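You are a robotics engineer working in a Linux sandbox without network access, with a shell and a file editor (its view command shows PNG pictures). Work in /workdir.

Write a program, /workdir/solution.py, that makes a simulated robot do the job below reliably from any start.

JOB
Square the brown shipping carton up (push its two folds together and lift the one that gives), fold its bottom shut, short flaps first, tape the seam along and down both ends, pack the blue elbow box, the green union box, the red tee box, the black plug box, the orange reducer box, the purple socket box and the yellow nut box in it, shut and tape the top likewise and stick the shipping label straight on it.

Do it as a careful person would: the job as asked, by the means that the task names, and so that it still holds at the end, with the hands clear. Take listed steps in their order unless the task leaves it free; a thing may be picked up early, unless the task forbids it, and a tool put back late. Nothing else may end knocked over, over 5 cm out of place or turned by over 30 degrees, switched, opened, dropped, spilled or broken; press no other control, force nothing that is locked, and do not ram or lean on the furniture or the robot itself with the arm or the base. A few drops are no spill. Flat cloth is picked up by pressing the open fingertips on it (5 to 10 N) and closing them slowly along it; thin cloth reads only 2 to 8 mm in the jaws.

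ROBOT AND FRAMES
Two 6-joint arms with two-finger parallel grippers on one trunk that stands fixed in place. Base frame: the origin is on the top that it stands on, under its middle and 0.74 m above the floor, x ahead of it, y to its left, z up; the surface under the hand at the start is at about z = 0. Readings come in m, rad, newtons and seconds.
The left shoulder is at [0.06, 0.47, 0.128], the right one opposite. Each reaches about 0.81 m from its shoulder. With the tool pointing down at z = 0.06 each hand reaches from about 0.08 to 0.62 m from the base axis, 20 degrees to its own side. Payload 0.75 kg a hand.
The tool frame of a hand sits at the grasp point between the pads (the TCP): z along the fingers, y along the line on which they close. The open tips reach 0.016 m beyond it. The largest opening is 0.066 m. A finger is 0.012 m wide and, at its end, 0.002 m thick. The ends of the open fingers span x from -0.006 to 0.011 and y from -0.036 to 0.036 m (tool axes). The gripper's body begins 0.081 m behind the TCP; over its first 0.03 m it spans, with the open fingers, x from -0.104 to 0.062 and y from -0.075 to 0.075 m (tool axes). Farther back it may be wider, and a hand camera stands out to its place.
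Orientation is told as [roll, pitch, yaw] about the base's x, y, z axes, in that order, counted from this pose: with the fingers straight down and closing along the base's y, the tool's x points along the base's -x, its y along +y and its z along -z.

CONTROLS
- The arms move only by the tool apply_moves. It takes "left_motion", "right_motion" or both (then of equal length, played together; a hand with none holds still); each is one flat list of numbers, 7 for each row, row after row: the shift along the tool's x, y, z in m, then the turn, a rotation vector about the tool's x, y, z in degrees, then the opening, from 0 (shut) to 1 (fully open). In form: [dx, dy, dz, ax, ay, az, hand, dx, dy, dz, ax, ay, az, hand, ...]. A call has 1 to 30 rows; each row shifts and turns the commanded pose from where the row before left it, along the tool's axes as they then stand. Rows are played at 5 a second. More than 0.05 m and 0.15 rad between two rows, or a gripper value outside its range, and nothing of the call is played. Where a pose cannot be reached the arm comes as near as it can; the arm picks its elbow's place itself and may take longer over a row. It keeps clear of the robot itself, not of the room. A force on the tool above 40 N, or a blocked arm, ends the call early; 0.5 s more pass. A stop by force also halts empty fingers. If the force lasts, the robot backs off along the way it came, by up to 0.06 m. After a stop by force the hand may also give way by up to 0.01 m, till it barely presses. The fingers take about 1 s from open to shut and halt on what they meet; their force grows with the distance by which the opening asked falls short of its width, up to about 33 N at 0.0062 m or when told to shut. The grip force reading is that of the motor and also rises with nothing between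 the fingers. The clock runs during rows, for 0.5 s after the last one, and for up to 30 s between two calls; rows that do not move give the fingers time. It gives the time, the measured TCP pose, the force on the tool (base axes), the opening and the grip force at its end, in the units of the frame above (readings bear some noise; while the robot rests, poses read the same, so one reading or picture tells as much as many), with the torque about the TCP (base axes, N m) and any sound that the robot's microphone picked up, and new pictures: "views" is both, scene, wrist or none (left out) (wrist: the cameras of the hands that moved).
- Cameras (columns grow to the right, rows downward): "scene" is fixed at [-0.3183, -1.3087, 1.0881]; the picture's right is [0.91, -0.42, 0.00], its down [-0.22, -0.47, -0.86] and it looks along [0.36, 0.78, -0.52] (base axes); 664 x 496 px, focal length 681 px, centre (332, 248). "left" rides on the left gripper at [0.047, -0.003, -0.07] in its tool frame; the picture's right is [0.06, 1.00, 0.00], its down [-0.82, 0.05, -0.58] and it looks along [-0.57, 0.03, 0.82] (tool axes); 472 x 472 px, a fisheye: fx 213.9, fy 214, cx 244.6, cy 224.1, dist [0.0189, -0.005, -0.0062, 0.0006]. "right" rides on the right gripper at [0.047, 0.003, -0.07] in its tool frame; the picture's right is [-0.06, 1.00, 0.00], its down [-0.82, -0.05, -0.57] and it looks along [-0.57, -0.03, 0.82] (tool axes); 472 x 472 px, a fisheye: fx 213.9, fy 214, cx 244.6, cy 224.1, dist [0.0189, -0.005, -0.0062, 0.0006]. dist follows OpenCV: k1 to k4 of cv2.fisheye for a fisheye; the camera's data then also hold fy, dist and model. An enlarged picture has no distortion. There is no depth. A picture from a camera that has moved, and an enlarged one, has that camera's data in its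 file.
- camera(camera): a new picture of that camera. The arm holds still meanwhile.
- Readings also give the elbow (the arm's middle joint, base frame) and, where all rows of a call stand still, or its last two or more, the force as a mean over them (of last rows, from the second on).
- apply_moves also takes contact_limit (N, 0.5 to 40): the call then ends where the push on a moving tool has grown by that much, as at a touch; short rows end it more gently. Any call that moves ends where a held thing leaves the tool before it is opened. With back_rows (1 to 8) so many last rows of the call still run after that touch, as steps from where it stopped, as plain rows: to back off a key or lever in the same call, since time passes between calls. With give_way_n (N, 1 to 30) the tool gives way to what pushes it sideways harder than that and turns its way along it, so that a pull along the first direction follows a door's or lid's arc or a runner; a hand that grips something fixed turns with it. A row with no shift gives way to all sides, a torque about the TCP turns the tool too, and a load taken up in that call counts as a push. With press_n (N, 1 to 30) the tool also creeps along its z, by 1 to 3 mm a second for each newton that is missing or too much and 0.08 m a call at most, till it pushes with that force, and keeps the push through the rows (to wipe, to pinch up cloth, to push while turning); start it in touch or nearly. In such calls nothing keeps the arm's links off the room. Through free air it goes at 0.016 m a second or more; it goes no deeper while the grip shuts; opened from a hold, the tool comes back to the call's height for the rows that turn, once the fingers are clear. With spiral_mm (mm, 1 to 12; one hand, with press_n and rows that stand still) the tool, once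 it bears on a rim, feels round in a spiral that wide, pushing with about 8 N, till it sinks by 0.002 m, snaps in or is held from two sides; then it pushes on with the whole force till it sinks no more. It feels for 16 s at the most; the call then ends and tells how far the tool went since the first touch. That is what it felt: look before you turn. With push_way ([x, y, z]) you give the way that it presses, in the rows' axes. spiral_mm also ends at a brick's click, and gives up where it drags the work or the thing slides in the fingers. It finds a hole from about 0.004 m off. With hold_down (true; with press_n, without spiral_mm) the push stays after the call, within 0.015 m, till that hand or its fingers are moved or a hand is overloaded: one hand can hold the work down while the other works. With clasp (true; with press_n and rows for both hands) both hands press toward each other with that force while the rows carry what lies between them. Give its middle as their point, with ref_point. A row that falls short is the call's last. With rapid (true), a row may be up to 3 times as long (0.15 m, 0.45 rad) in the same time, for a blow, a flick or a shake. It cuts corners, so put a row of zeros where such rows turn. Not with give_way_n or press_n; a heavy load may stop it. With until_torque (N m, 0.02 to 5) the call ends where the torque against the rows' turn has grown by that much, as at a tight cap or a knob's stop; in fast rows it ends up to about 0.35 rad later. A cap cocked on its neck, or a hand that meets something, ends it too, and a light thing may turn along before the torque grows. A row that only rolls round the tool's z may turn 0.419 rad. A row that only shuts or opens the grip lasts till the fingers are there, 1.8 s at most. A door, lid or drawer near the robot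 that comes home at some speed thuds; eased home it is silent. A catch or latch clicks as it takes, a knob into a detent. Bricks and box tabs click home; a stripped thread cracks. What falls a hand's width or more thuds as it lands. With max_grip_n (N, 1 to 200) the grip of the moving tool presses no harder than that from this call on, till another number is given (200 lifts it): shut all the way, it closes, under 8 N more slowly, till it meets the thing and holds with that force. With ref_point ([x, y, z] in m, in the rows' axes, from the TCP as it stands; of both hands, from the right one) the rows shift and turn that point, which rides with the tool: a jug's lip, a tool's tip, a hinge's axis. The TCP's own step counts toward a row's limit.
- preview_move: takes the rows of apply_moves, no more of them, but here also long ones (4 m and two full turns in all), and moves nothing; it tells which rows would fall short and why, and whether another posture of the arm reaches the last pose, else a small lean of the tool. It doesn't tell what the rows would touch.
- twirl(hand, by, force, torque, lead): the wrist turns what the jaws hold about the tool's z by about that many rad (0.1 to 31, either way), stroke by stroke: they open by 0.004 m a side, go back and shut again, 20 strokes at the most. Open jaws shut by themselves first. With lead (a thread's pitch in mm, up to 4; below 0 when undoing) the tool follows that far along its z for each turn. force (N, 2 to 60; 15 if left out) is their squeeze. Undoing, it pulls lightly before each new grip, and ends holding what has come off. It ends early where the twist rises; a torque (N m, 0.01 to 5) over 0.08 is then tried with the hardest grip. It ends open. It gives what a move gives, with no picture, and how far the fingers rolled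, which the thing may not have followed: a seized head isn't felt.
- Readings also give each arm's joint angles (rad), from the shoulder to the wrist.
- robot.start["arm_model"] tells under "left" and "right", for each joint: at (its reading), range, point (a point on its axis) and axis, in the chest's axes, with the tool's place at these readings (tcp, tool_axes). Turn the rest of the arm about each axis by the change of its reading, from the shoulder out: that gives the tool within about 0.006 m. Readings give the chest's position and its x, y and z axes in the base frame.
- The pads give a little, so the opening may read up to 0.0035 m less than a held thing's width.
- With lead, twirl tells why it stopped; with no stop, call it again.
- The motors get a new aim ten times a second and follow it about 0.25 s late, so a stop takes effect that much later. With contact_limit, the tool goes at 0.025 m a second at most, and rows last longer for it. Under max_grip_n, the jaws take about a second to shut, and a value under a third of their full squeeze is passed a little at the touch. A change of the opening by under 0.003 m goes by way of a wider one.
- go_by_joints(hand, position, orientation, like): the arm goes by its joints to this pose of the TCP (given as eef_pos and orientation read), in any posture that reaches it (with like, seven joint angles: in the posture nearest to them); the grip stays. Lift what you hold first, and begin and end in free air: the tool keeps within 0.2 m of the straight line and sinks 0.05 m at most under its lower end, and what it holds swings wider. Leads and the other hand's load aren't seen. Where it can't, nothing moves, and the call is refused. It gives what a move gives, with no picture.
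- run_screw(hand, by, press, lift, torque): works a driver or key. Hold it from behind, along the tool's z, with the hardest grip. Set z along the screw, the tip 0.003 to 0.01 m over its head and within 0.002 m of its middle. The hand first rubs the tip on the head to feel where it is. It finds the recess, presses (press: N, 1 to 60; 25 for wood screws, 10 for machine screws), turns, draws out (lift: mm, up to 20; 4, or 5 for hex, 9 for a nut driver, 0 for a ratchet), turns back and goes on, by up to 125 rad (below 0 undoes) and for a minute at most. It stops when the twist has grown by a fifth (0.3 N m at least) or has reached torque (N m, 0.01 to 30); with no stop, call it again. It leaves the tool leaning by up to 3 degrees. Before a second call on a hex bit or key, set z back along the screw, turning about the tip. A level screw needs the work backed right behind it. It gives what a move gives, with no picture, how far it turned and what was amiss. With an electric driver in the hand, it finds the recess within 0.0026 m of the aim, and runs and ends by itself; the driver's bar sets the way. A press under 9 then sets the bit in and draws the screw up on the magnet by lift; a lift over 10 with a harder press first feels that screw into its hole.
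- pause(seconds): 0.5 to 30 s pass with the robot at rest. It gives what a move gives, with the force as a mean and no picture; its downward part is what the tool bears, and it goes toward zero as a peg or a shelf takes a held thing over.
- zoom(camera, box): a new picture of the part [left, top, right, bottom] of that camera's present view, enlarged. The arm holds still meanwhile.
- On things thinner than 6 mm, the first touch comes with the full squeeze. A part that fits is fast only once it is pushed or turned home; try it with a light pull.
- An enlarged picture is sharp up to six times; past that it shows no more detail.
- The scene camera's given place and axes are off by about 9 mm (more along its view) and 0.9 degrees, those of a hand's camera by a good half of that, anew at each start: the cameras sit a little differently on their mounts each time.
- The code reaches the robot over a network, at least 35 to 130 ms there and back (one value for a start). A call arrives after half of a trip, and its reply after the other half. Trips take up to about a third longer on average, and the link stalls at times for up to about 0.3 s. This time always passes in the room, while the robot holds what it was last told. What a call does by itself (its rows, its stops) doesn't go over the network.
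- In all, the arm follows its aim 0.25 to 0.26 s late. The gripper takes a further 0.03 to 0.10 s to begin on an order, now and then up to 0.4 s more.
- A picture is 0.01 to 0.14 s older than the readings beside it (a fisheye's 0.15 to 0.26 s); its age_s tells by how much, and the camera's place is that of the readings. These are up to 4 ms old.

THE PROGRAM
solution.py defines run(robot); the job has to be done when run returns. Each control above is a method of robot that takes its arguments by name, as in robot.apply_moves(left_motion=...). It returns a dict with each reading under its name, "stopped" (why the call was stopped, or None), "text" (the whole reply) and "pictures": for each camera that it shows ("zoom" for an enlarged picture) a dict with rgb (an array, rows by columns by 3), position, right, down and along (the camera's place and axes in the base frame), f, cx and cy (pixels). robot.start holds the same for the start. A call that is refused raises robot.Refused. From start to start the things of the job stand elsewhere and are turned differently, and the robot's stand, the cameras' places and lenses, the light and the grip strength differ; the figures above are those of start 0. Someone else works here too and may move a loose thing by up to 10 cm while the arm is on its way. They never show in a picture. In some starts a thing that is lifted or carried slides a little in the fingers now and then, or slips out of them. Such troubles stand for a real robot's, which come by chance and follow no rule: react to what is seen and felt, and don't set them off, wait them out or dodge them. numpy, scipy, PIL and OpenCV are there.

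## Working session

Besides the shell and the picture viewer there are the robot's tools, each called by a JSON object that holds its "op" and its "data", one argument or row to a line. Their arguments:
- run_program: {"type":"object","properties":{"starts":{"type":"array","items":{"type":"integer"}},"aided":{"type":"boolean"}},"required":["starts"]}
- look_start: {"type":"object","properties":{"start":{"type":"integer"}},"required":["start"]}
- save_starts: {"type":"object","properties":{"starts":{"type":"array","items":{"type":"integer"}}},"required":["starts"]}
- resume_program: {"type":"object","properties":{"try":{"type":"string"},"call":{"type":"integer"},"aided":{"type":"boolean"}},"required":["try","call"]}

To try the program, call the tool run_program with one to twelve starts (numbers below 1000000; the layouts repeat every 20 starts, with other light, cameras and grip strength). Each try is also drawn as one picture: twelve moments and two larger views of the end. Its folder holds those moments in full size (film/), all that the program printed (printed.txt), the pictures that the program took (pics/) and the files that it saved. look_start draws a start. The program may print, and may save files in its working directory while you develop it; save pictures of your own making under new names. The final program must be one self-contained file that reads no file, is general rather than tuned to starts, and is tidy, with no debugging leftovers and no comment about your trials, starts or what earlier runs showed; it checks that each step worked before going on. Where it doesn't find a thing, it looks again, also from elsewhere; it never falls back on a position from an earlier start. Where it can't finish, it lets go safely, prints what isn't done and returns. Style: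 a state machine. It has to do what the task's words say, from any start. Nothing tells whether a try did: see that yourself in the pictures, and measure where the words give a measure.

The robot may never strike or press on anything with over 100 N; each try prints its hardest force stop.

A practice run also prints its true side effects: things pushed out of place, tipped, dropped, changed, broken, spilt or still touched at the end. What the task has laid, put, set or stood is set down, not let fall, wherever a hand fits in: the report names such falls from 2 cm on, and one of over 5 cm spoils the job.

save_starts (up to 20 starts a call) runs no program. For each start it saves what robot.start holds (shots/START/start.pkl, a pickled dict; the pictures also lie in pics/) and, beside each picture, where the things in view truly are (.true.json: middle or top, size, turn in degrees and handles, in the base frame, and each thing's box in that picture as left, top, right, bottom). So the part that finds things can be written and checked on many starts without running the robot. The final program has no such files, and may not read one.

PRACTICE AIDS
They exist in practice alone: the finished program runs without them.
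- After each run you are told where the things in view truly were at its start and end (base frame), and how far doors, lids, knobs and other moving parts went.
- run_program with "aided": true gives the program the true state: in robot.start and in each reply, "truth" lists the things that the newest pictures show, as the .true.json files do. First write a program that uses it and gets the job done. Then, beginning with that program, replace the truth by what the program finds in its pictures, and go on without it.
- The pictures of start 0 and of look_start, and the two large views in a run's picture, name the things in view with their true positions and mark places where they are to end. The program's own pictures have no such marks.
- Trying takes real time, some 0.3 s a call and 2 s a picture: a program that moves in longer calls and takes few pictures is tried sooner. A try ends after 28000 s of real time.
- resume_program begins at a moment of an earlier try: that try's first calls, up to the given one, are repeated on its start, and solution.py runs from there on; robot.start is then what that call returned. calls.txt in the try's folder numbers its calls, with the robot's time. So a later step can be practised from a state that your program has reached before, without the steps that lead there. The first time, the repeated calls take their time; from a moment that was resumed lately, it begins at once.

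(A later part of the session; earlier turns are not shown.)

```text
make_room: the flat carton does not slide to its place
pack: the left arm has no way to do this
pack: the left arm has no way to do this
pack: the left arm has no way to do this
Not done: pack the boxes, fold the top, tape the top, stick the label on straight and flat

start 13: the program ran to its end; ended at 409 s after 211 calls; force stops 0; side effects: none; picture: runs/083_start13/film.png
truly, at the start (base frame, m): brown shipping carton middle [0.344, 0.11, 0.002], turned -91.0 degrees; blue elbow box middle [0.252, 0.266, 0.018], turned -86.0 degrees; brown shipping carton inside top [0.3, 0.111, 0.079], turned -91.0 degrees; green union box middle [0.127, 0.174, 0.018], turned 174.0 degrees; red tee box middle [0.342, 0.282, 0.018], turned -146.0 degrees; black plug box middle [0.469, 0.388, 0.018], turned 122.0 degrees; orange reducer box middle [0.432, 0.49, 0.018], turned 107.0 degrees; purple socket box middle [0.259, 0.375, 0.018], turned -158.0 degrees; yellow nut box middle [0.245, 0.461, 0.018], turned -63.0 degrees; shipping label middle [0.225, -0.235, 0.075], turned -81.0 degrees; brown shipping carton back bottom flap middle [0.254, -0.039, 0.011], turned to 0.0 degrees (shut 90.0, open 0.0); brown shipping carton back wall middle [0.342, -0.04, 0.011], turned to 178.0 degrees (shut 90.0, open 0.0); brown shipping carton front bottom flap middle [0.255, 0.111, 0.002], turned to 0.0 degrees (shut 90.0, open 0.0); brown shipping carton back top flap middle [0.431, -0.041, 0.011], turned to 0.0 degrees (shut 90.0, open 0.0); brown shipping carton left bottom flap middle [0.26, 0.146, 0.008], turned to 0.0 degrees (shut 90.0, open 0.0); brown shipping carton left wall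 middle [0.345, 0.145, 0.008], turned to 2.0 degrees (shut 90.0, open 0.0)
truly, at the end (base frame, m): brown shipping carton middle [0.281, -0.085, 0.127], turned -44.0 degrees; blue elbow box middle [0.223, 0.275, 0.018], turned 179.0 degrees; brown shipping carton inside top [0.335, -0.03, 0.171], turned -44.0 degrees; green union box middle [0.127, 0.174, 0.018], turned 174.0 degrees; red tee box middle [0.375, 0.307, 0.018], turned -119.0 degrees; black plug box middle [0.469, 0.388, 0.018], turned 122.0 degrees; orange reducer box middle [0.432, 0.49, 0.018], turned 107.0 degrees; purple socket box middle [0.259, 0.376, 0.018], turned -157.0 degrees; yellow nut box middle [0.245, 0.461, 0.018], turned -63.0 degrees; shipping label middle [0.225, -0.235, 0.075], turned -81.0 degrees; brown shipping carton back bottom flap middle [0.371, -0.002, 0.2], turned to 52.8 degrees (shut 90.0, open 0.0); brown shipping carton back wall middle [0.393, 0.02, 0.127], turned to 92.5 degrees (shut 90.0, open 0.0); brown shipping carton left bottom flap middle [0.283, 0.018, 0.174], turned to 88.7 degrees (shut 90.0, open 0.0); brown shipping carton right bottom flap middle [0.39, -0.083, 0.174], turned to 88.7 degrees (shut 90.0, open 0.0); brown shipping carton front bottom flap middle [0.302, -0.063, 0.2], turned to 52.9 degrees (shut 90.0, open 0.0); brown shipping carton left wall middle [0.257, 0.046, 0.127], turned to 87.5 degrees (shut 90.0, open 0.0)
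truly, parts that move: brown shipping carton back bottom flap turns from 90 (shut) to 0 (open) degrees: 0 at the start, -3.1 to 90.3 on the way, 52.8 at the end; brown shipping carton back wall turns from 90 (shut) to 0 (open) degrees: 178 at the start, 45 to 178 on the way, 92.5 at the end; brown shipping carton front bottom flap turns from 90 (shut) to 0 (open) degrees: 0 at the start, 0 to 90.3 on the way, 52.9 at the end; brown shipping carton back top flap turns from 90 (shut) to 0 (open) degrees: 0 at the start, 0 to 0.1 on the way, 0.1 at the end; brown shipping carton left bottom flap turns from 90 (shut) to 0 (open) degrees: 0 at the start, 0 to 100.8 on the way, 88.7 at the end; brown shipping carton left wall turns from 90 (shut) to 0 (open) degrees: 2 at the start, 2 to 135 on the way, 87.5 at the end; brown shipping carton left top flap turns from 90 (shut) to 0 (open) degrees: 0 at the start, 0 to 0 on the way, 0 at the end; brown shipping carton front top flap turns from 90 (shut) to 0 (open) degrees: 0 at the start, 0 to 0 on the way, 0 at the end
CRASH IndexError('list index out of range')

start 14: the program ran to its end; ended at 1209 s after 620 calls; force stops 0; side effects: none; picture: runs/083_start14/film.png
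truly, at the start (base frame, m): brown shipping carton middle [0.33, 0.108, 0.002], turned -102.0 degrees; blue elbow box middle [0.161, 0.129, 0.018], turned -179.0 degrees; brown shipping carton inside top [0.287, 0.117, 0.079], turned -102.0 degrees; green union box middle [0.256, 0.29, 0.018], turned 177.0 degrees; red tee box middle [0.39, 0.277, 0.018], turned -81.0 degrees; black plug box middle [0.586, 0.236, 0.018], turned -11.0 degrees; orange reducer box middle [0.268, 0.365, 0.018], turned -14.0 degrees; purple socket box middle [0.3, 0.467, 0.018], turned 109.0 degrees; yellow nut box middle [0.385, 0.37, 0.018], turned 141.0 degrees; shipping label middle [0.343, -0.231, 0.075], turned -89.0 degrees; red tape gun middle [0.343, -0.409, 0.029], turned 3.0 degrees; label feeder middle [0.369, -0.231, 0.038], turned -89.0 degrees; orange t-shirt middle [0.23, -0.793, 0.026]; brown shipping carton left bottom flap middle [0.255, 0.16, 0.008], turned to 0.0 degrees (shut 90.0, open 0.0); brown shipping carton left wall middle [0.338, 0.142, 0.008], turned to 2.0 degrees (shut 90.0, open 0.0); brown shipping carton front bottom flap middle [0.244, 0.127, 0.002], turned to 0.0 degrees (shut 90.0, open 0.0)
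truly, at the end (base frame, m): brown shipping carton middle [0.388, 0.056, 0.052], turned -49.0 degrees; blue elbow box middle [0.328, -0.039, 0.024], turned 44.0 degrees; green union box middle [0.291, 0.001, 0.024], turned -136.0 degrees; orange reducer box middle [0.322, -0.035, 0.059], turned -137.0 degrees; purple socket box middle [0.373, 0.008, 0.06], turned -137.0 degrees; yellow nut box middle [0.341, 0.041, 0.06], turned -136.0 degrees; shipping label middle [0.342, -0.231, 0.075], turned -89.0 degrees; label feeder middle [0.368, -0.23, 0.038], turned -89.0 degrees; red tape gun middle [0.293, -0.161, 0.066], turned 139.0 degrees; brown shipping carton right wall middle [0.406, -0.081, 0.052], turned to 87.5 degrees (shut 90.0, open 0.0); brown shipping carton right top flap middle [0.38, -0.053, 0.1], turned to 88.7 degrees (shut 90.0, open 0.0); brown shipping carton left top flap middle [0.285, 0.059, 0.1], turned to 88.7 degrees (shut 90.0, open 0.0); brown shipping carton left wall middle [0.258, 0.087, 0.052], turned to 87.5 degrees (shut 90.0, open 0.0); brown shipping carton front top flap middle [0.365, 0.036, 0.126], turned to 52.8 degrees (shut 90.0, open 0.0); brown shipping carton back top flap middle [0.3, -0.03, 0.126], turned to 52.8 degrees (shut 90.0, open 0.0); brown shipping carton back wall middle [0.277, -0.05, 0.052], turned to 92.5 degrees (shut 90.0, open 0.0)
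truly, parts that move: brown shipping carton left bottom flap turns from 90 (shut) to 0 (open) degrees: 0 at the start, -0.4 to 103.6 on the way, 89.7 at the end; brown shipping carton left wall turns from 90 (shut) to 0 (open) degrees: 2 at the start, 2 to 130.8 on the way, 87.5 at the end; brown shipping carton front bottom flap turns from 90 (shut) to 0 (open) degrees: 0 at the start, -1.5 to 90.3 on the way, 90 at the end; brown shipping carton left top flap turns from 90 (shut) to 0 (open) degrees: 0 at the start, 0 to 102 on the way, 88.7 at the end; brown shipping carton front top flap turns from 90 (shut) to 0 (open) degrees: 0 at the start, -88.1 to 90.3 on the way, 52.8 at the end; brown shipping carton back bottom flap turns from 90 (shut) to 0 (open) degrees: 0 at the start, -1.6 to 90.3 on the way, 90 at the end; brown shipping carton back wall turns from 90 (shut) to 0 (open) degrees: 178 at the start, 50.5 to 178 on the way, 92.5 at the end; brown shipping carton right bottom flap turns from 90 (shut) to 0 (open) degrees: -0 at the start, -0 to 94.9 on the way, 89.7 at the end
make_room: the flat carton does not slide to its place
return_gun: the right arm has no way to do this
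return_gun: the right arm has no way to do this
return_gun: the right arm has no way to do this
Not done: tape the top, stick the label on straight and flat

start 15: the program ran to its end; ended at 639 s after 300 calls; force stops 0; side effects: none; picture: runs/083_start15/film.png
truly, at the start (base frame, m): brown shipping carton middle [0.235, 0.057, 0.002], turned -111.0 degrees; blue elbow box middle [0.543, 0.258, 0.018], turned -122.0 degrees; brown shipping carton inside top [0.193, 0.074, 0.079], turned -111.0 degrees; green union box middle [0.269, 0.245, 0.018], turned 32.0 degrees; red tee box middle [0.426, 0.273, 0.018], turned -101.0 degrees; black plug box middle [0.488, 0.409, 0.018], turned -88.0 degrees; orange reducer box middle [0.225, 0.352, 0.018], turned -69.0 degrees; purple socket box middle [0.231, 0.452, 0.018], turned -71.0 degrees; yellow nut box middle [0.399, 0.368, 0.018], turned 170.0 degrees; shipping label middle [0.323, -0.283, 0.075], turned -77.0 degrees; brown shipping carton front top flap middle [0.318, 0.025, 0.002], turned to 0.0 degrees (shut 90.0, open 0.0); brown shipping carton left top flap middle [0.327, 0.059, 0.008], turned to 0.0 degrees (shut 90.0, open 0.0); brown shipping carton left wall middle [0.248, 0.09, 0.008], turned to 2.0 degrees (shut 90.0, open 0.0); brown shipping carton back top flap middle [0.263, -0.115, 0.011], turned to 0.0 degrees (shut 90.0, open 0.0); brown shipping carton back wall middle [0.18, -0.082, 0.011], turned to 178.0 degrees (shut 90.0, open 0.0); brown shipping carton left bottom flap middle [0.169, 0.121, 0.008], turned to 0.0 degrees (shut 90.0, open 0.0)
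truly, at the end (base frame, m): brown shipping carton middle [0.383, 0.039, 0.052], turned -51.0 degrees; blue elbow box middle [0.314, -0.052, 0.024], turned -143.0 degrees; brown shipping carton inside top [0.324, -0.01, 0.008], turned -51.0 degrees; green union box middle [0.238, 0.263, 0.018], turned 0.0 degrees; red tee box middle [0.426, 0.273, 0.018], turned -101.0 degrees; black plug box middle [0.488, 0.409, 0.018], turned -88.0 degrees; orange reducer box middle [0.225, 0.352, 0.018], turned -69.0 degrees; purple socket box middle [0.231, 0.452, 0.018], turned -71.0 degrees; yellow nut box middle [0.399, 0.368, 0.018], turned 170.0 degrees; shipping label middle [0.323, -0.283, 0.075], turned -77.0 degrees; red tape gun middle [0.454, -0.49, 0.029], turned 20.0 degrees; label feeder middle [0.349, -0.277, 0.038], turned -77.0 degrees; brown shipping carton right top flap middle [0.396, -0.099, 0.137], turned to -0.0 degrees (shut 90.0, open 0.0); brown shipping carton left top flap middle [0.255, 0.074, 0.137], turned to 0.0 degrees (shut 90.0, open 0.0); brown shipping carton right wall middle [0.396, -0.099, 0.052], turned to 87.4 degrees (shut 90.0, open 0.0); brown shipping carton back top flap middle [0.246, -0.082, 0.128], turned to -49.1 degrees (shut 90.0, open 0.0)
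truly, parts that move: brown shipping carton front top flap turns from 90 (shut) to 0 (open) degrees: 0 at the start, -84.6 to 1.1 on the way, -49.1 at the end; brown shipping carton left top flap turns from 90 (shut) to 0 (open) degrees: 0 at the start, 0 to 0 on the way, 0 at the end; brown shipping carton left wall turns from 90 (shut) to 0 (open) degrees: 2 at the start, 2 to 131.2 on the way, 87.4 at the end; brown shipping carton back top flap turns from 90 (shut) to 0 (open) degrees: 0 at the start, -84.5 to 0 on the way, -49.1 at the end; brown shipping carton back wall turns from 90 (shut) to 0 (open) degrees: 178 at the start, 48.8 to 178 on the way, 92.6 at the end; brown shipping carton left bottom flap turns from 90 (shut) to 0 (open) degrees: 0 at the start, 0 to 100.7 on the way, 89.7 at the end; brown shipping carton right wall turns from 90 (shut) to 0 (open) degrees: 2 at the start, 2 to 131.2 on the way, 87.4 at the end; brown shipping carton right top flap turns from 90 (shut) to 0 (open) degrees: -0 at the start, -0 to -0 on the way, -0 at the end
square: the right arm has no way to do this
return_gun: the gun slipped out of the fingers
pack: the left arm has no way to do this
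pack: the left arm has no way to do this
pack: the left arm has no way to do this
Not done: pack the boxes, fold the top, tape the top, stick the label on straight and flat

start 16: the program ran to its end; ended at 1289 s after 634 calls; force stops 1, the hardest at 40 N; side effects: none; picture: runs/083_start16/film.png
truly, at the start (base frame, m): brown shipping carton middle [0.372, 0.179, 0.002], turned -106.0 degrees; blue elbow box middle [0.272, 0.39, 0.018], turned 101.0 degrees; brown shipping carton inside top [0.329, 0.191, 0.079], turned -106.0 degrees; green union box middle [0.149, 0.271, 0.018], turned 16.0 degrees; red tee box middle [0.318, 0.492, 0.018], turned 108.0 degrees; black plug box middle [0.507, 0.354, 0.018], turned -144.0 degrees; orange reducer box middle [0.393, 0.34, 0.018], turned 177.0 degrees; purple socket box middle [0.221, 0.511, 0.018], turned -158.0 degrees; yellow nut box middle [0.403, 0.455, 0.018], turned -96.0 degrees; shipping label middle [0.285, -0.166, 0.075], turned -96.0 degrees; red tape gun middle [0.327, -0.381, 0.029], turned 15.0 degrees; brown shipping carton left bottom flap middle [0.3, 0.236, 0.008], turned to 0.0 degrees (shut 90.0, open 0.0); brown shipping carton left wall middle [0.381, 0.213, 0.008], turned to 2.0 degrees (shut 90.0, open 0.0); brown shipping carton front bottom flap middle [0.286, 0.203, 0.002], turned to 0.0 degrees (shut 90.0, open 0.0); brown shipping carton left top flap middle [0.463, 0.189, 0.008], turned to 0.0 degrees (shut 90.0, open 0.0); label feeder middle [0.311, -0.169, 0.038], turned -96.0 degrees
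truly, at the end (base frame, m): brown shipping carton middle [0.373, 0.09, 0.052], turned -41.0 degrees; shipping label middle [0.311, 0.007, 0.105], turned 49.0 degrees; red tape gun middle [0.325, -0.38, 0.029], turned 33.0 degrees; label feeder middle [0.311, -0.168, 0.038], turned -96.0 degrees; brown shipping carton left top flap middle [0.267, 0.081, 0.099], turned to 90.0 degrees (shut 90.0, open 0.0); brown shipping carton left wall middle [0.239, 0.106, 0.052], turned to 90.0 degrees (shut 90.0, open 0.0); brown shipping carton front top flap middle [0.348, 0.061, 0.103], turned to 90.2 degrees (shut 90.0, open 0.0); orange t-shirt middle [0.23, -0.743, 0.026]; brown shipping carton right wall middle [0.406, -0.042, 0.052], turned to 90.0 degrees (shut 90.0, open 0.0); brown shipping carton right top flap middle [0.378, -0.017, 0.099], turned to 90.0 degrees (shut 90.0, open 0.0); brown shipping carton back wall middle [0.272, -0.026, 0.052], turned to 90.0 degrees (shut 90.0, open 0.0); brown shipping carton back top flap middle [0.297, 0.003, 0.103], turned to 90.3 degrees (shut 90.0, open 0.0)
truly, parts that move: brown shipping carton left bottom flap turns from 90 (shut) to 0 (open) degrees: 0 at the start, 0 to 102 on the way, 89.7 at the end; brown shipping carton left wall turns from 90 (shut) to 0 (open) degrees: 2 at the start, 2 to 131.7 on the way, 90 at the end; brown shipping carton front bottom flap turns from 90 (shut) to 0 (open) degrees: 0 at the start, -14.8 to 90.3 on the way, 90 at the end; brown shipping carton left top flap turns from 90 (shut) to 0 (open) degrees: 0 at the start, 0 to 102.9 on the way, 90 at the end; brown shipping carton front top flap turns from 90 (shut) to 0 (open) degrees: 0 at the start, -87.8 to 90.3 on the way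, 90.2 at the end; brown shipping carton back wall turns from 90 (shut) to 0 (open) degrees: 178 at the start, 48.6 to 178 on the way, 90 at the end; brown shipping carton back bottom flap turns from 90 (shut) to 0 (open) degrees: 0 at the start, -12.6 to 90.3 on the way, 90 at the end; brown shipping carton right bottom flap turns from 90 (shut) to 0 (open) degrees: -0 at the start, -0 to 95.9 on the way, 89.7 at the end
square: a move was stopped: stopped in row 3 (left hand): the force on the tool passed its limit at 40 N (the readings are from after the stop); the commanded pose is now the measured one
fold: the left hand jammed at 'fold'
fold: the right arm has no way to do this
The carton is packed, sealed and labelled.

start 17: the program ran to its end; ended at 1163 s after 631 calls; force stops 1, the hardest at 42 N; side effects: none; picture: runs/083_start17/film.png
truly, at the start (base frame, m): brown shipping carton middle [0.337, 0.093, 0.002], turned -91.0 degrees; blue elbow box middle [0.138, 0.169, 0.018], turned -16.0 degrees; brown shipping carton inside top [0.292, 0.094, 0.079], turned -91.0 degrees; green union box middle [0.401, 0.443, 0.018], turned 136.0 degrees; red tee box middle [0.362, 0.284, 0.018], turned 164.0 degrees; black plug box middle [0.452, 0.285, 0.018], turned 142.0 degrees; orange reducer box middle [0.297, 0.434, 0.018], turned -37.0 degrees; purple socket box middle [0.184, 0.367, 0.018], turned 109.0 degrees; yellow nut box middle [0.586, 0.317, 0.018], turned 88.0 degrees; shipping label middle [0.35, -0.241, 0.075], turned -89.0 degrees; brown shipping carton back bottom flap middle [0.245, -0.055, 0.011], turned to 0.0 degrees (shut 90.0, open 0.0); brown shipping carton back wall middle [0.334, -0.057, 0.011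], turned to 178.0 degrees (shut 90.0, open 0.0); brown shipping carton front bottom flap middle [0.248, 0.095, 0.002], turned to 0.0 degrees (shut 90.0, open 0.0); brown shipping carton left bottom flap middle [0.253, 0.13, 0.008], turned to 0.0 degrees (shut 90.0, open 0.0); brown shipping carton left wall middle [0.337, 0.128, 0.008], turned to 2.0 degrees (shut 90.0, open 0.0); brown shipping carton back top flap middle [0.423, -0.059, 0.011], turned to 0.0 degrees (shut 90.0, open 0.0)
truly, at the end (base frame, m): brown shipping carton middle [0.384, 0.049, 0.052], turned -46.0 degrees; shipping label middle [0.356, 0.006, 0.105], turned 44.0 degrees; red tape gun middle [0.343, -0.43, 0.029], turned 23.0 degrees; label feeder middle [0.376, -0.24, 0.038], turned -89.0 degrees; brown shipping carton right wall middle [0.408, -0.087, 0.052], turned to 87.6 degrees (shut 90.0, open 0.0); brown shipping carton right top flap middle [0.381, -0.061, 0.099], turned to 90.0 degrees (shut 90.0, open 0.0); brown shipping carton left top flap middle [0.281, 0.048, 0.099], turned to 90.0 degrees (shut 90.0, open 0.0); brown shipping carton left wall middle [0.253, 0.074, 0.052], turned to 87.6 degrees (shut 90.0, open 0.0); brown shipping carton back top flap middle [0.305, -0.036, 0.103], turned to 90.1 degrees (shut 90.0, open 0.0); brown shipping carton back wall middle [0.277, -0.062, 0.052], turned to 92.4 degrees (shut 90.0, open 0.0); brown shipping carton front top flap middle [0.356, 0.022, 0.103], turned to 90.3 degrees (shut 90.0, open 0.0); orange t-shirt middle [0.23, -0.793, 0.026]
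truly, parts that move: brown shipping carton back bottom flap turns from 90 (shut) to 0 (open) degrees: 0 at the start, -1.6 to 90.3 on the way, 90 at the end; brown shipping carton back wall turns from 90 (shut) to 0 (open) degrees: 178 at the start, 48.8 to 178 on the way, 92.4 at the end; brown shipping carton front bottom flap turns from 90 (shut) to 0 (open) degrees: 0 at the start, -1.5 to 90.3 on the way, 90 at the end; brown shipping carton left bottom flap turns from 90 (shut) to 0 (open) degrees: 0 at the start, 0 to 102.7 on the way, 89.7 at the end; brown shipping carton left wall turns from 90 (shut) to 0 (open) degrees: 2 at the start, 2 to 131.2 on the way, 87.6 at the end; brown shipping carton back top flap turns from 90 (shut) to 0 (open) degrees: 0 at the start, -86.9 to 90.3 on the way, 90.1 at the end; brown shipping carton left top flap turns from 90 (shut) to 0 (open) degrees: 0 at the start, 0 to 100.6 on the way, 90 at the end; brown shipping carton front top flap turns from 90 (shut) to 0 (open) degrees: 0 at the start, -86.2 to 90.3 on the way, 90.3 at the end
pack: a move was stopped: stopped in row 10 (left hand): the force on the tool passed its limit at 42 N (the readings are from after the stop); the commanded pose is now the measured one
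pack: the yellow slipped out of the fingers
The carton is packed, sealed and labelled.

start 18: the program ran to its end; ended at 748 s after 394 calls; force stops 0; side effects: none; picture: runs/083_start18/film.png
truly, at the start (base frame, m): brown shipping carton middle [0.332, 0.102, 0.002], turned -83.0 degrees; blue elbow box middle [0.578, 0.381, 0.018], turned -113.0 degrees; brown shipping carton inside top [0.287, 0.096, 0.079], turned -83.0 degrees; green union box middle [0.096, 0.302, 0.018], turned -29.0 degrees; red tee box middle [0.288, 0.373, 0.018], turned -111.0 degrees; black plug box middle [0.376, 0.433, 0.018], turned 132.0 degrees; orange reducer box middle [0.237, 0.264, 0.018], turned 14.0 degrees; purple socket box middle [0.242, 0.517, 0.018], turned -142.0 degrees; yellow nut box middle [0.378, 0.3, 0.018], turned 43.0 degrees; shipping label middle [0.33, -0.223, 0.075], turned -85.0 degrees; red tape gun middle [0.465, -0.431, 0.029], turned -5.0 degrees; label feeder middle [0.356, -0.221, 0.038], turned -85.0 degrees; brown shipping carton left top flap middle [0.412, 0.147, 0.008], turned to 0.0 degrees (shut 90.0, open 0.0); brown shipping carton left wall middle [0.327, 0.137, 0.008], turned to 2.0 degrees (shut 90.0, open 0.0); brown shipping carton left bottom flap middle [0.243, 0.126, 0.008], turned to 0.0 degrees (shut 90.0, open 0.0); brown shipping carton front top flap middle [0.42, 0.113, 0.002], turned to 0.0 degrees (shut 90.0, open 0.0)
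truly, at the end (base frame, m): brown shipping carton middle [0.395, 0.045, 0.052], turned -50.0 degrees; blue elbow box middle [0.328, -0.051, 0.024], turned 39.0 degrees; brown shipping carton inside top [0.336, -0.005, 0.008], turned -50.0 degrees; green union box middle [0.184, 0.248, 0.018], turned 0.0 degrees; red tee box middle [0.435, 0.372, 0.018], turned 180.0 degrees; black plug box middle [0.376, 0.433, 0.018], turned 132.0 degrees; orange reducer box middle [0.104, 0.189, 0.018], turned -31.0 degrees; purple socket box middle [0.299, 0.501, 0.018], turned -150.0 degrees; yellow nut box middle [0.447, 0.477, 0.018], turned 91.0 degrees; shipping label middle [0.33, -0.223, 0.075], turned -85.0 degrees; red tape gun middle [0.469, -0.436, 0.029], turned -15.0 degrees; label feeder middle [0.356, -0.221, 0.038], turned -85.0 degrees; brown shipping carton right top flap middle [0.409, -0.092, 0.137], turned to 1.3 degrees (shut 90.0, open 0.0); brown shipping carton left top flap middle [0.266, 0.079, 0.137], turned to 0.0 degrees (shut 90.0, open 0.0); brown shipping carton back top flap middle [0.258, -0.077, 0.128], turned to -49.9 degrees (shut 90.0, open 0.0); brown shipping carton right wall middle [0.409, -0.093, 0.052], turned to 87.5 degrees (shut 90.0, open 0.0)
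truly, parts that move: brown shipping carton left top flap turns from 90 (shut) to 0 (open) degrees: 0 at the start, 0 to 0 on the way, 0 at the end; brown shipping carton left wall turns from 90 (shut) to 0 (open) degrees: 2 at the start, 2 to 130.4 on the way, 87.5 at the end; brown shipping carton left bottom flap turns from 90 (shut) to 0 (open) degrees: 0 at the start, 0 to 96.9 on the way, 89.7 at the end; brown shipping carton front top flap turns from 90 (shut) to 0 (open) degrees: 0 at the start, -85.7 to 0.8 on the way, -49.5 at the end; brown shipping carton front bottom flap turns from 90 (shut) to 0 (open) degrees: 0 at the start, -8.6 to 90.3 on the way, 90 at the end; brown shipping carton back wall turns from 90 (shut) to 0 (open) degrees: 178 at the start, 49.6 to 178 on the way, 92.5 at the end; brown shipping carton back bottom flap turns from 90 (shut) to 0 (open) degrees: 0 at the start, -9.3 to 90.3 on the way, 90 at the end; brown shipping carton right bottom flap turns from 90 (shut) to 0 (open) degrees: -0 at the start, -0 to 95 on the way, 89.7 at the end
fold: the left hand jammed at 'fold'
fold: the left hand jammed at 'short'
pack: the green slipped out of the fingers
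pack: the green box was missed
pack: the green box was missed
Not done: pack the boxes, fold the top, tape the top, stick the label on straight and flat

start 19: the program ran to its end; ended at 1032 s after 514 calls; force stops 3, the hardest at 40 N; side effects: none; picture: runs/083_start19/film.png
truly, at the start (base frame, m): brown shipping carton middle [0.295, 0.059, 0.002], turned -95.0 degrees; blue elbow box middle [0.113, 0.099, 0.018], turned 82.0 degrees; brown shipping carton inside top [0.251, 0.063, 0.079], turned -95.0 degrees; green union box middle [0.26, 0.3, 0.018], turned -64.0 degrees; red tee box middle [0.13, 0.214, 0.018], turned -139.0 degrees; black plug box middle [0.139, 0.334, 0.018], turned -136.0 degrees; orange reducer box middle [0.349, 0.333, 0.018], turned 14.0 degrees; purple socket box middle [0.382, 0.238, 0.018], turned 40.0 degrees; yellow nut box middle [0.259, 0.454, 0.018], turned -33.0 degrees; shipping label middle [0.174, -0.283, 0.075], turned -78.0 degrees; red tape gun middle [0.465, -0.364, 0.029], turned 20.0 degrees; label feeder middle [0.2, -0.278, 0.038], turned -78.0 degrees; brown shipping carton right top flap middle [0.365, -0.132, 0.004], turned to -0.0 degrees (shut 90.0, open 0.0); brown shipping carton left bottom flap middle [0.213, 0.101, 0.008], turned to 0.0 degrees (shut 90.0, open 0.0); brown shipping carton left wall middle [0.298, 0.094, 0.008], turned to 2.0 degrees (shut 90.0, open 0.0); brown shipping carton right wall middle [0.28, -0.126, 0.004], turned to 2.0 degrees (shut 90.0, open 0.0)
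truly, at the end (base frame, m): brown shipping carton middle [0.419, -0.03, 0.052], turned -72.0 degrees; purple socket box middle [0.387, -0.07, 0.06], turned -160.0 degrees; yellow nut box middle [0.37, -0.022, 0.06], turned -160.0 degrees; shipping label middle [0.174, -0.283, 0.075], turned -78.0 degrees; red tape gun middle [0.464, -0.362, 0.029], turned 28.0 degrees; label feeder middle [0.2, -0.278, 0.038], turned -78.0 degrees; brown shipping carton right wall middle [0.381, -0.163, 0.052], turned to 87.6 degrees (shut 90.0, open 0.0); brown shipping carton right top flap middle [0.368, -0.127, 0.1], turned to 88.7 degrees (shut 90.0, open 0.0); brown shipping carton back top flap middle [0.304, -0.073, 0.126], turned to 52.6 degrees (shut 90.0, open 0.0); brown shipping carton back wall middle [0.275, -0.083, 0.052], turned to 92.4 degrees (shut 90.0, open 0.0); brown shipping carton front top flap middle [0.39, -0.039, 0.126], turned to 52.7 degrees (shut 90.0, open 0.0); brown shipping carton left wall middle [0.313, 0.05, 0.052], turned to 87.6 degrees (shut 90.0, open 0.0); brown shipping carton left top flap middle [0.326, 0.014, 0.1], turned to 88.7 degrees (shut 90.0, open 0.0)
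truly, parts that move: brown shipping carton right top flap turns from 90 (shut) to 0 (open) degrees: -0 at the start, -0 to 97.2 on the way, 88.7 at the end; brown shipping carton left bottom flap turns from 90 (shut) to 0 (open) degrees: 0 at the start, 0 to 100.3 on the way, 89.7 at the end; brown shipping carton left wall turns from 90 (shut) to 0 (open) degrees: 2 at the start, 2 to 134.5 on the way, 87.6 at the end; brown shipping carton right wall turns from 90 (shut) to 0 (open) degrees: 2 at the start, 2 to 134.5 on the way, 87.6 at the end; brown shipping carton left top flap turns from 90 (shut) to 0 (open) degrees: 0 at the start, 0 to 100.6 on the way, 88.7 at the end; brown shipping carton back top flap turns from 90 (shut) to 0 (open) degrees: 0 at the start, -84.4 to 90.3 on the way, 52.6 at the end; brown shipping carton front bottom flap turns from 90 (shut) to 0 (open) degrees: 0 at the start, -1.5 to 90.3 on the way, 89.9 at the end; brown shipping carton front top flap turns from 90 (shut) to 0 (open) degrees: 0 at the start, -82.5 to 90.3 on the way, 52.7 at the end
return_gun: the right arm has no way to do this
pack: the left arm cannot follow the path
fold: a move was stopped: stopped in row 4 (left hand): the force on the tool passed its limit at 40 N (the readings are from after the stop); the commanded pose is now the measured one
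fold: a move was stopped: stopped in row 4 (left hand): the force on the tool passed its limit at 40 N (the readings are from after the stop); the commanded pose is now the measured one
fold: a move was stopped: stopped in row 4 (left hand): the force on the tool passed its limit at 40 N (the readings are from after the stop); the commanded pose is now the measured one
Not done: tape the top, stick the label on straight and flat
```

```bash
cd /workdir; cat src/j_boxes.py src/o_packing.py; cat dev/lg.sh dev/mo.sh
```

```text
# ---------------------------------------------------------------- carrying the small boxes

IN_HAND = np.array([0.003, 0.002, 0.003, 3 * DEG, 3 * DEG, 3 * DEG])
SET_DOWN = np.array([0.003, 0.003, 0.0005, 4 * DEG, 0.002, 0.002])
OFF_CENTRE, FINGER_ROOM, LEANS = 0.008, 0.092, (0, 20, -20, 38, -38)


def plot(centre, yaw, length, width):
    """A rectangle of the bench, as a tall placed solid."""
    return cuboid(length, width, 1.0, ""), turn(2, yaw), np.asarray(centre[:3]) * FLAT


def rim(length, width, z, count=14):
    """Points round a level rectangle."""
    corners = np.array(rectangle(-length / 2, length / 2, -width / 2, width / 2, z))
    return np.vstack([np.linspace(a, b, count, endpoint=False) for a, b in zip(corners, np.roll(corners, -1, axis=0))])


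def gaps_to(points, solids):
    """Distance of each point from the nearest of the placed solids' bounding boxes (negative inside)."""
    least = np.inf
    for solid, R, p in solids:
        least = np.minimum(least, distance_outside(np.abs((np.atleast_2d(points) - p) @ R) - solid.half))
    return least


def stance(R):
    """For a box with axes R: which axis is upright, which is the shorter level one, and the axes set exactly level."""
    upright = int(np.abs(R[2]).argmax())
    up = R[:, upright] * np.sign(R[2, upright])
    tilt = cross(up, Z)
    return upright, 1 if upright == 2 else 2, rot(unit(tilt) * np.arcsin(norm(tilt))) @ R


class Carrying(Surveying):
    def holding(self, name, p, R, opening=0.0):
        """The pose of the hand that brings the thing it holds to a place."""
        state = self.belief[name]
        tool_R = R @ attitude(state).T
        return Pose(p - tool_R @ state[:3], tool_R, opening)

    def box_grip(self, name, side, lean, opening):
        p, R = self.belief.pose(name)
        upright, narrow, level = stance(R)
        down = frame(-Z, side * level[:, narrow])
        tool_R = down @ turn(1, lean * DEG)
        point = p + (BOX_SIZE[upright] / 2 - 0.002 - abs(lean) * 0.0002) * Z - OFF_CENTRE * down[:, 0]
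        return {"hover": [Pose(point - 0.06 * tool_R[:, 2], tool_R, opening)],
                "down": [Pose(point - 0.03 * tool_R[:, 2], tool_R, opening), Pose(point, tool_R, opening)],
                "lift": [Pose(point + 0.06 * Z, tool_R, 0.0)]}

    def box_grips(self, leans):
        return [(abs(lean) / 40 + 30 * (FULL_OPENING - opening), side, lean, opening)
                for side in (1, -1) for lean in leans for opening in (FULL_OPENING, 0.056)]

    def can_grip(self, name, leans=(0,), least=0.004):
        options = self.options(lambda _, *variant: self.box_grip(name, *variant), {"left": self.box_grips(leans)})
        return bool(self.arms.rate("left", options["left"], Room(self.arms, "left", touch=[name], other=False), 1, least))

    def box_dragging(self, hand, name, shift, flip, azimuth, pitch):
        p, R = self.belief.pose(name)
        tool_R = rolled(frame(heading(azimuth, pitch), heading(azimuth + 90)), flip)
        top = p + BOX_SIZE[stance(R)[0]] / 2 * Z - 0.006 * unit(shift)

        def at(share, z):
            return tip_pose(top + share * shift + z * Z, tool_R, 0.018)

        return {"hover": [at(0, 0.045)], "down": [at(0, 0.015), at(0, 0.002)], "drag": [at(1, 0.002)], "leave": [at(1, 0.05)]}

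    def drag_box(self, name):
        """Draw a box that cannot be gripped where it lies out into the open, with the fingertips on its top."""
        arms, belief = self.arms, self.belief
        p = belief.pose(name)[0]
        solids = belief.solids([n for n in belief.things() if n in THINGS and n != name]) + FIXTURES
        shifts = []
        for length, azimuth in itertools.product((0.05, 0.08, 0.11, 0.15), range(0, 360, 20)):
            shift = length * heading(azimuth)
            gaps, reach = gaps_to(p + np.linspace(0, 1, 6)[:, None] * shift, solids), norm((p + shift - SHOULDER["left"]) * FLAT)
            if gaps.min() > min(gaps[0], 0.04) - 0.002:
                shifts.append((length + 4 * max(0, abs(reach - 0.37) - 0.14) + 8 * max(0, 0.06 - gaps[-1]), shift))
        variants = [(2 * cost + abs(pitch - 60) / 150, name, shift, flip, azimuth, pitch)
                    for cost, shift in sorted(shifts, key=lambda s: s[0])[:3]
                    for flip in (0, 1) for azimuth in range(0, 360, 30) for pitch in (70, 55, 42)]
        if not variants:
            raise Trouble(f"the {name} box is hemmed in")
        script = self.prepare(name, self.box_dragging, {"left": variants})
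        script.run("down")
        self.bear_down(["left"], 0.003)
        shift = script.variants["left"][1]
        belief.loosen(name, [0.01, 0.01, 0, 15 * DEG])
        belief[name][:3] += shift
        arms.follow(step=0.008, left=[Pose(arms.pose("left").p + shift)])
        script.run("leave", step=0.02)
        self.eyes.tumbled.add(name)
        self.inspect(name, ["left"], pitch=70)

    def take_box_aside(self, name, needed):
        """Move a box to where it is out of the way and can be gripped from straight above."""
        if name not in self.belief.holder:
            if not self.can_grip(name, LEANS):
                return self.drag_box(name)
            self.pick_box(name, LEANS)
        self.park_box(name, needed)

    def pick_box(self, name, leans=(0,), hand="left"):
        arms, belief = self.arms, self.belief
        if name in self.eyes.unsure:
            self.inspect(name, [hand])
        script = self.prepare(name, lambda _, *variant: self.box_grip(name, *variant), {hand: self.box_grips(leans)})
        size = BOX_SIZE[stance(belief.pose(name)[1])[1]]
        script.run("down", step=0.015, slack=0.007)
        arms.grip(**{hand: 0.0})
        if not size - 0.007 < arms.width(hand) < size + 0.003:
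            arms.grip(**{hand: FULL_OPENING})
            self.eyes.unsure.add(name)
            self.eyes.tumbled.add(name)
            raise Trouble(f"the {name} box was missed")
        arms.hold(name, hand, IN_HAND)
        script.run("lift", step=0.02)
        self.check_held(name)

    def check_held(self, name):
        """See how a thing sits in the fingers now."""
        self.belief.loosen(name, IN_HAND * [1, 0.2, 1, 0.3, 0.3, 3])
        self.eyes.study([self.eyes.look(self.belief.holder[name])])

    def box_placing(self, name, spot, R):
        """Stages that set the held box down with its middle over a spot, turned as R."""
        hand = self.belief.holder[name]
        place = self.holding(name, spot + (BOX_SIZE[stance(R)[0]] / 2 + 0.002) * Z, R)
        opened = min(FULL_OPENING, self.arms.width(hand) + 0.013)
        return {"hover": [Pose(place.p + 0.085 * Z, place.R, 0.0)],
                "down": [Pose(place.p + 0.02 * Z, place.R, 0.0), place],
                "open": [Pose(place.p, place.R, opened)] * 2,
                "leave": [Pose(place.p + 0.085 * Z, place.R, opened)]}

    def free_spots(self, name, needed):
        """Places (x, y, azimuth) for a box, off the needed plots and with room for the fingers; snug ones come first."""
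        belief = self.belief
        places = np.array(list(itertools.product(np.arange(0.04, 0.58, 0.015), np.arange(0.1, 0.545, 0.015), range(0, 180, 30))))
        reach = np.linalg.norm(places[:, :2] - SHOULDER["left"][:2], axis=1)
        places, reach = (values[(reach > 0.2) & (reach < 0.52)] for values in (places, reach))
        others = [n for n in belief.things() if n in THINGS and n != name]
        solids = belief.solids(others) + FIXTURES
        for other in set(others) & set(BOXES):
            p, R = belief.pose(other)
            needed = needed + [plot(p, azimuth_of(R[:, stance(R)[1]]) * DEG, FINGER_ROOM, 0.03)]

        def room(points, solids):
            spread = points @ turn(2, places[:, 2] * DEG).transpose(0, 2, 1) + (places * FLAT)[:, None]
            return gaps_to(spread.reshape(-1, 3), solids).reshape(len(places), -1).min(axis=1)

        gap = np.minimum(room(rim(*BOX_SIZE[:2], 0.02, 3), solids + needed), room(rim(0.03, FINGER_ROOM, 0.02, 3), solids))
        moved = np.linalg.norm(places[:, :2] - belief.pose(name)[0][:2], axis=1)
        cost = 0.2 * moved + 2 * np.abs(gap - 0.012) + 2 * np.maximum(np.abs(reach - 0.35) - 0.1, 0)
        return [places[i] for i in np.argsort(cost) if gap[i] > 0.007]

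    def park_box(self, name, needed):
        """Set the held box down on the bench, where it is out of the way and easy to take up again."""
        hand = self.belief.holder[name]
        _, narrow, level = stance(self.belief.pose(name)[1])
        level = turn(2, (90 - azimuth_of(level[:, narrow])) * DEG) @ level

        def maker(_, place, turned):
            return self.box_placing(name, place * FLAT, turn(2, (place[2] + turned) * DEG) @ level)

        def easy_to_take(place):
            with self.belief.supposing():
                self.belief.let_go(name, SET_DOWN)
                self.belief[name][:] = as_state(place * FLAT + BOX_SIZE[stance(level)[0]] / 2 * Z, turn(2, place[2] * DEG) @ level)
                return self.can_grip(name, least=0.008)

        places = self.free_spots(name, needed)[:400]
        for first in range(0, len(places), 10):
            variants = {hand: [(0.01 * k, place, turned) for k, place in enumerate(filter(easy_to_take, places[first:first + 10]))
                               for turned in (0, 180)]}
            if not variants[hand] or self.score(maker, variants) == -1:
                continue
            choices = self.arms.choose(self.options(maker, variants), other=False)
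            self.go(choices)
            self.check_held(name)
            script = self.script(maker, {hand: choices[hand].option[2]})
            script.run("down", step=0.015)
            self.set_free(name)
            script.run("open", "leave", step=0.025)
            self.eyes.study([self.eyes.look(hand)])
            return
        raise Trouble(f"there is no room for the {name} box")

    def set_free(self, name, floor=0.0):
        """The held box will now rest level on the floor under it."""
        self.belief.let_go(name, SET_DOWN)
        p, R = self.belief.pose(name)
        upright, _, level = stance(R)
        self.belief.set(name, as_state(p * FLAT + (floor + BOX_SIZE[upright] / 2) * Z, level @ turn(1, 1e-3)), SET_DOWN)

    def lay_down(self, name, hand):
        """Lower a held thing onto whatever is under it, and let go."""
        pose, balls = self.arms.pose(hand), self.arms.balls(hand)[LOAD]
        solids = self.belief.solids([n for n in self.belief.things() if n in THINGS and n not in self.belief.holder])
        drop = min(min(ball[2], cast(ball[:3], -Z[None], solids)[0][0]) - ball[3] for ball in balls)
        self.arms.follow(step=0.01, must=False, **{hand: [Pose(pose.p - max(0, drop) * Z)]})
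        self.belief.let_go(name, JUST_FOUND)
        self.arms.grip(**{hand: FULL_OPENING})
        self.withdraw(hand)

    def box_gap(self, name, plots):
        p, R = self.belief.pose(name)
        return gaps_to(p + MODELS[name].solids[0].corners @ R.T, plots).min()

    def clear_boxes(self, needed):
        """Carry away every box that lies on the needed plots."""
        for _ in range(2 * len(BOXES)):
            name = self.belief.held_by("left")
            if name is None:
                loose = [n for n in BOXES if n not in self.packed]
                in_the_way = [n for n in loose if self.box_gap(n, needed) < 0.002]
                if not in_the_way:
                    return
                name = max(in_the_way, key=lambda n: self.belief[n][1])
            self.take_box_aside(name, needed)
        raise Trouble("the bench does not get clear")


# ---------------------------------------------------------------- packing

SLOTS = [(s, w) for w in (-0.033, 0.033) for s in (0.028, -0.028)]


class Packing(Turning):
    def in_carton(self, name):
        return name not in self.belief.holder and name not in self.eyes.unsure and self.eyes.over_carton(self.belief.pose(name)[0])

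    def level_at(self, s, w):
        """The height of what lies in the carton under a box that is set down here."""
        site = self.site("left")
        points = site.point(s, w, 0) * FLAT + rim(0.03, 0.046, 1.0, 3) @ site.R.T
        solids = self.belief.solids(self.packed)
        return max([CARTON_FLOOR] + [1 - cast(point, -Z[None], solids)[0][0] for point in points if solids])

    def packing(self, hand, name, slot, lean, righted):
        """Boxes go in across the seam, with the hand's camera over the nearer long wall."""
        site, (s, w) = self.site("left"), slot
        down = frame(-Z, np.sign(w) * site.R[:, 0])
        held = down @ attitude(self.belief[name])
        _, narrow, level = stance(held)
        level = turn(2, wrap(azimuth_of(site.R[:, 0]) - azimuth_of(level[:, narrow]), 180) * DEG) @ level
        spot = site.point(s, w, 0) * FLAT
        outward = cross(unit((spot - SHOULDER[hand]) * FLAT), Z) * DEG
        R = rot(lean * outward) @ rot(righted * rotvec(level @ held.T)) @ held
        place = self.holding(name, spot + (self.level_at(s, w) + np.abs(R[2]) @ BOX_SIZE / 2 + 0.003) * Z, R)
        opened = min(FULL_OPENING, self.arms.width(hand) + 0.012)
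        hover = Pose(site.middle * FLAT + 0.235 * Z, rot((22 + lean / 2) * outward) @ place.R, 0.0)
        above = Pose(place.p * FLAT + 0.145 * Z, rot((4 + lean / 2) * outward) @ place.R, 0.0)
        return {"hover": [hover], "above": [above, Pose(place.p + 0.03 * Z, place.R, 0.0)], "down": [place],
                "open": [place._replace(opening=opened)] * 2,
                "leave": [above._replace(opening=opened), hover._replace(opening=opened)]}

    def pack_box(self, name):
        belief = self.belief
        if name not in belief.holder:
            if name in self.eyes.unsure:
                return self.inspect(name, ["left"])
            if not self.can_grip(name):
                return self.take_box_aside(name, self.carton_plots())
            self.pick_box(name)
        levels = [self.level_at(*slot) for slot in SLOTS]
        variants = [(20 * (level - min(levels)) + 0.02 * k + lean / 30 + 0.5 * (1 - righted), name, slot, lean, righted)
                    for k, (slot, level) in enumerate(zip(SLOTS, levels)) if level < min(levels) + 0.02
                    for lean in (0, 5, 10, 15) for righted in (1, 0.5, 0)]
        belief.loosen(name, IN_HAND * [1, 0.2, 1, 0.3, 0.3, 3])
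        script = self.prepare("carton", self.packing, {"left": variants}, touch=["carton", *self.packed])
        floor = self.level_at(*script.variants["left"][1])
        script.run("above", step=0.02, slack=0.012)
        script.run("down", step=0.012)
        self.set_free(name, floor)
        script.run("open", "leave", step=0.025)
        if not self.eyes.study([self.eyes.look("left")]).confirms(name):
            self.inspect(name, ["left"], pitch=80)

    def carton_plots(self):
        state = self.belief["carton"]
        return [plot(state, state[3], LENGTH + 0.14, WIDTH + 0.24)]


#!/bin/bash
# lg.sh run_start from to [width] : compact log lines between call numbers
awk -v a=${2:-0} -v b=${3:-99999} '{n=substr($1,2)+0; if(n>=a&&n<=b)print}' /workdir/runs/$1/log.txt | sed -e 's/TRUE None yawNone tiltNone aNone//; s/TRUE None/T/; s/TRUE/T/; s/yawNone tiltNone//; s/aNone//; s/  */ /g; s/\[ /[/g; s/hardest press of base, trunk or arm so far/HP/; s/the readings are from after the stop//g; s/the commanded pose is now the measured one//g' | grep -v "apply_moves stops so far: [0-9]* *$" | cut -c1-${4:-170}
#!/bin/bash
# mo.sh run cols scale patterns...
r=$1; c=$2; s=$3; shift 3; f=""; for p in "$@"; do f="$f $(ls /workdir/runs/$r/looks/$p*.jpg | head -1)"; done
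python3 /workdir/dev/mont.py /workdir/tmp/m1.png $c $s $f
```

```bash
cd /workdir; for s in 10 11 12 13 14 15 16 17 18 19; do echo == $s; grep -h "TROUBLE\|CRASH\|END\|REFUSED" runs/083_start$s/log.txt | cut -c1-230; done
```

```text
== 10
#402 t750 TROUBLE inspect:1746 < pack_box:2993 < do_pack:3221 :: the green is not to be seen
#493 t872 TROUBLE inspect:1746 < pack_box:2977 < do_pack:3221 :: the green is not to be seen
#584 t994 TROUBLE inspect:1746 < pack_box:2977 < do_pack:3221 :: the green is not to be seen
#586 t996 END cpu 72 pics 257 real 1627 {('pack', 'top', 1): 3}
== 11
#285 t592 TROUBLE pick_box:2036 < pack_box:2980 < do_pack:3221 :: the green box was missed
#300 t614 TROUBLE pick_box:2036 < pack_box:2980 < do_pack:3221 :: the green box was missed
#314 t630 TROUBLE pick_box:2036 < pack_box:2980 < do_pack:3221 :: the green box was missed
#317 t636 END cpu 43 pics 115 real 1049 {('pack', 'top', 1): 3}
== 12
#138 t222 TROUBLE make_room:2250 < do_make_room:3147 :: the flat carton does not slide to its place
#374 t714 TROUBLE choose:1247 < prepare:1803 < pack_box:2986 < do_pack:3221 :: the left arm has no way to do this
#378 t718 TROUBLE choose:1247 < prepare:1803 < pack_box:2986 < do_pack:3221 :: the left arm has no way to do this
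#381 t720 TROUBLE choose:1247 < prepare:1803 < pack_box:2986 < do_pack:3221 :: the left arm has no way to do this
#389 t737 END cpu 52 pics 140 real 1213 {('make_room', 'bottom', 0): 1, ('pack', 'top', 3): 3}
== 13
#211 t408 CRASH IndexError('list index out of range') sol:options:1772 < sol:prepare:1803 < sol:pick_gun:2639 < sol:do_take_gun:3172 < sol:step:3314 < sol:job_step:3473 < sol:run:3320 < sol:run:3520
#211 t408 END cpu 25 pics 76 real 675 {}
== 14
#178 t283 TROUBLE make_room:2250 < do_make_room:3147 :: the flat carton does not slide to its place
#592 t1117 TROUBLE choose:1247 < face:1727 < inspect:1739 < prepare:1807 < put_gun_back:2679 < do_return_gun:3185 :: the right arm has no way to do this
#601 t1145 TROUBLE choose:1247 < face:1727 < inspect:1739 < prepare:1807 < put_gun_back:2679 < do_return_gun:3185 :: the right arm has no way to do this
#610 t1174 TROUBLE choose:1247 < face:1727 < inspect:1739 < prepare:1807 < put_gun_back:2679 < do_return_gun:3185 :: the right arm has no way to do this
#620 t1209 END cpu 86 pics 222 real 2028 {('make_room', 'bottom', 0): 1, ('return_gun', 'top', 7): 3}
== 15
#61 t129 TROUBLE choose:1247 < prepare:1803 < square:2320 < do_square:3152 :: the right arm has no way to do this
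#200 t451 TROUBLE check_loads:1303 < play:1290 < follow:1322 < run:1676 < script_run:3461 < put_gun_back:2680 < do_return_gun:3185 :: the gun slipped out of the fingers
#285 t618 TROUBLE choose:1247 < prepare:1803 < pack_box:2986 < do_pack:3221 :: the left arm has no way to do this
#289 t623 TROUBLE choose:1247 < prepare:1803 < pack_box:2986 < do_pack:3221 :: the left arm has no way to do this
#292 t625 TROUBLE choose:1247 < prepare:1803 < pack_box:2986 < do_pack:3221 :: the left arm has no way to do this
#300 t638 END cpu 43 pics 109 real 1053 {('square', 'bottom', 0): 1, ('return_gun', 'bottom', 0): 1, ('pack', 'top', 1): 3}
== 16
#146 t309 TROUBLE follow:1324 < run:1676 < script_run:3461 < square:2333 < do_square:3152 :: a move was stopped: stopped in row 3 (left hand): the force on the tool passed its limit at 40 N (the readings are from after the stop); 
#191 t380 TROUBLE run:1680 < script_run:3461 < crease_short:2473 < fold_next:2592 < do_fold:3168 :: the left hand jammed at 'fold'
#211 t433 TROUBLE choose:1247 < prepare:1803 < crease_short:2471 < fold_next:2592 < do_fold:3168 :: the right arm has no way to do this
#634 t1288 END cpu 154 pics 239 real 2152 {('square', 'bottom', 0): 1, ('fold', 'bottom', 0): 2}
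== 17
#337 t667 TROUBLE follow:1324 < run:1676 < script_run:3461 < pack_box:2988 < do_pack:3221 :: a move was stopped: stopped in row 10 (left hand): the force on the tool passed its limit at 42 N (the readings are from after the stop);
#431 t797 TROUBLE check_loads:1303 < play:1290 < follow:1322 < run:1676 < script_run:3461 < pick_box:2038 < pack_box:2980 < do_pack:3221 :: the yellow slipped out of the fingers
#631 t1163 END cpu 79 pics 236 real 1987 {('pack', 'top', 2): 1, ('pack', 'top', 6): 1}
== 18
#179 t336 TROUBLE run:1680 < script_run:3461 < crease_short:2473 < fold_next:2592 < do_fold:3168 :: the left hand jammed at 'fold'
#207 t380 TROUBLE run:1680 < script_run:3461 < shut_front:2542 < fold_next:2594 < do_fold:3168 :: the left hand jammed at 'short'
#364 t708 TROUBLE check_loads:1303 < play:1290 < follow:1322 < run:1676 < script_run:3461 < pick_box:2038 < pack_box:2980 < do_pack:3221 :: the green slipped out of the fingers
#380 t727 TROUBLE pick_box:2036 < pack_box:2980 < do_pack:3221 :: the green box was missed
#391 t741 TROUBLE pick_box:2036 < pack_box:2980 < do_pack:3221 :: the green box was missed
#394 t748 END cpu 54 pics 140 real 1232 {('fold', 'bottom', 0): 2, ('pack', 'top', 1): 3}
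== 19
#228 t501 TROUBLE choose:1247 < face:1727 < inspect:1739 < prepare:1807 < put_gun_back:2679 < do_return_gun:3185 :: the right arm has no way to do this
#284 t648 TROUBLE follow:1319 < run:1676 < script_run:3461 < pack_box:2988 < do_pack:3221 :: the left arm cannot follow the path
#480 t982 TROUBLE follow:1324 < run:1676 < script_run:3461 < carry_carton:2849 < suit_carton_to:2921 < do_fold:3165 :: a move was stopped: stopped in row 4 (left hand): the force on the tool passed its limit at 40 N (the readings 
#494 t1001 TROUBLE follow:1324 < run:1676 < script_run:3461 < carry_carton:2849 < suit_carton_to:2921 < do_fold:3165 :: a move was stopped: stopped in row 4 (left hand): the force on the tool passed its limit at 40 N (the readings
#508 t1018 TROUBLE follow:1324 < run:1676 < script_run:3461 < carry_carton:2849 < suit_carton_to:2921 < do_fold:3165 :: a move was stopped: stopped in row 4 (left hand): the force on the tool passed its limit at 40 N (the readings
#514 t1032 END cpu 86 pics 191 real 1727 {('return_gun', 'bottom', 0): 1, ('pack', 'top', 0): 1, ('fold', 'top', 7): 3}
```

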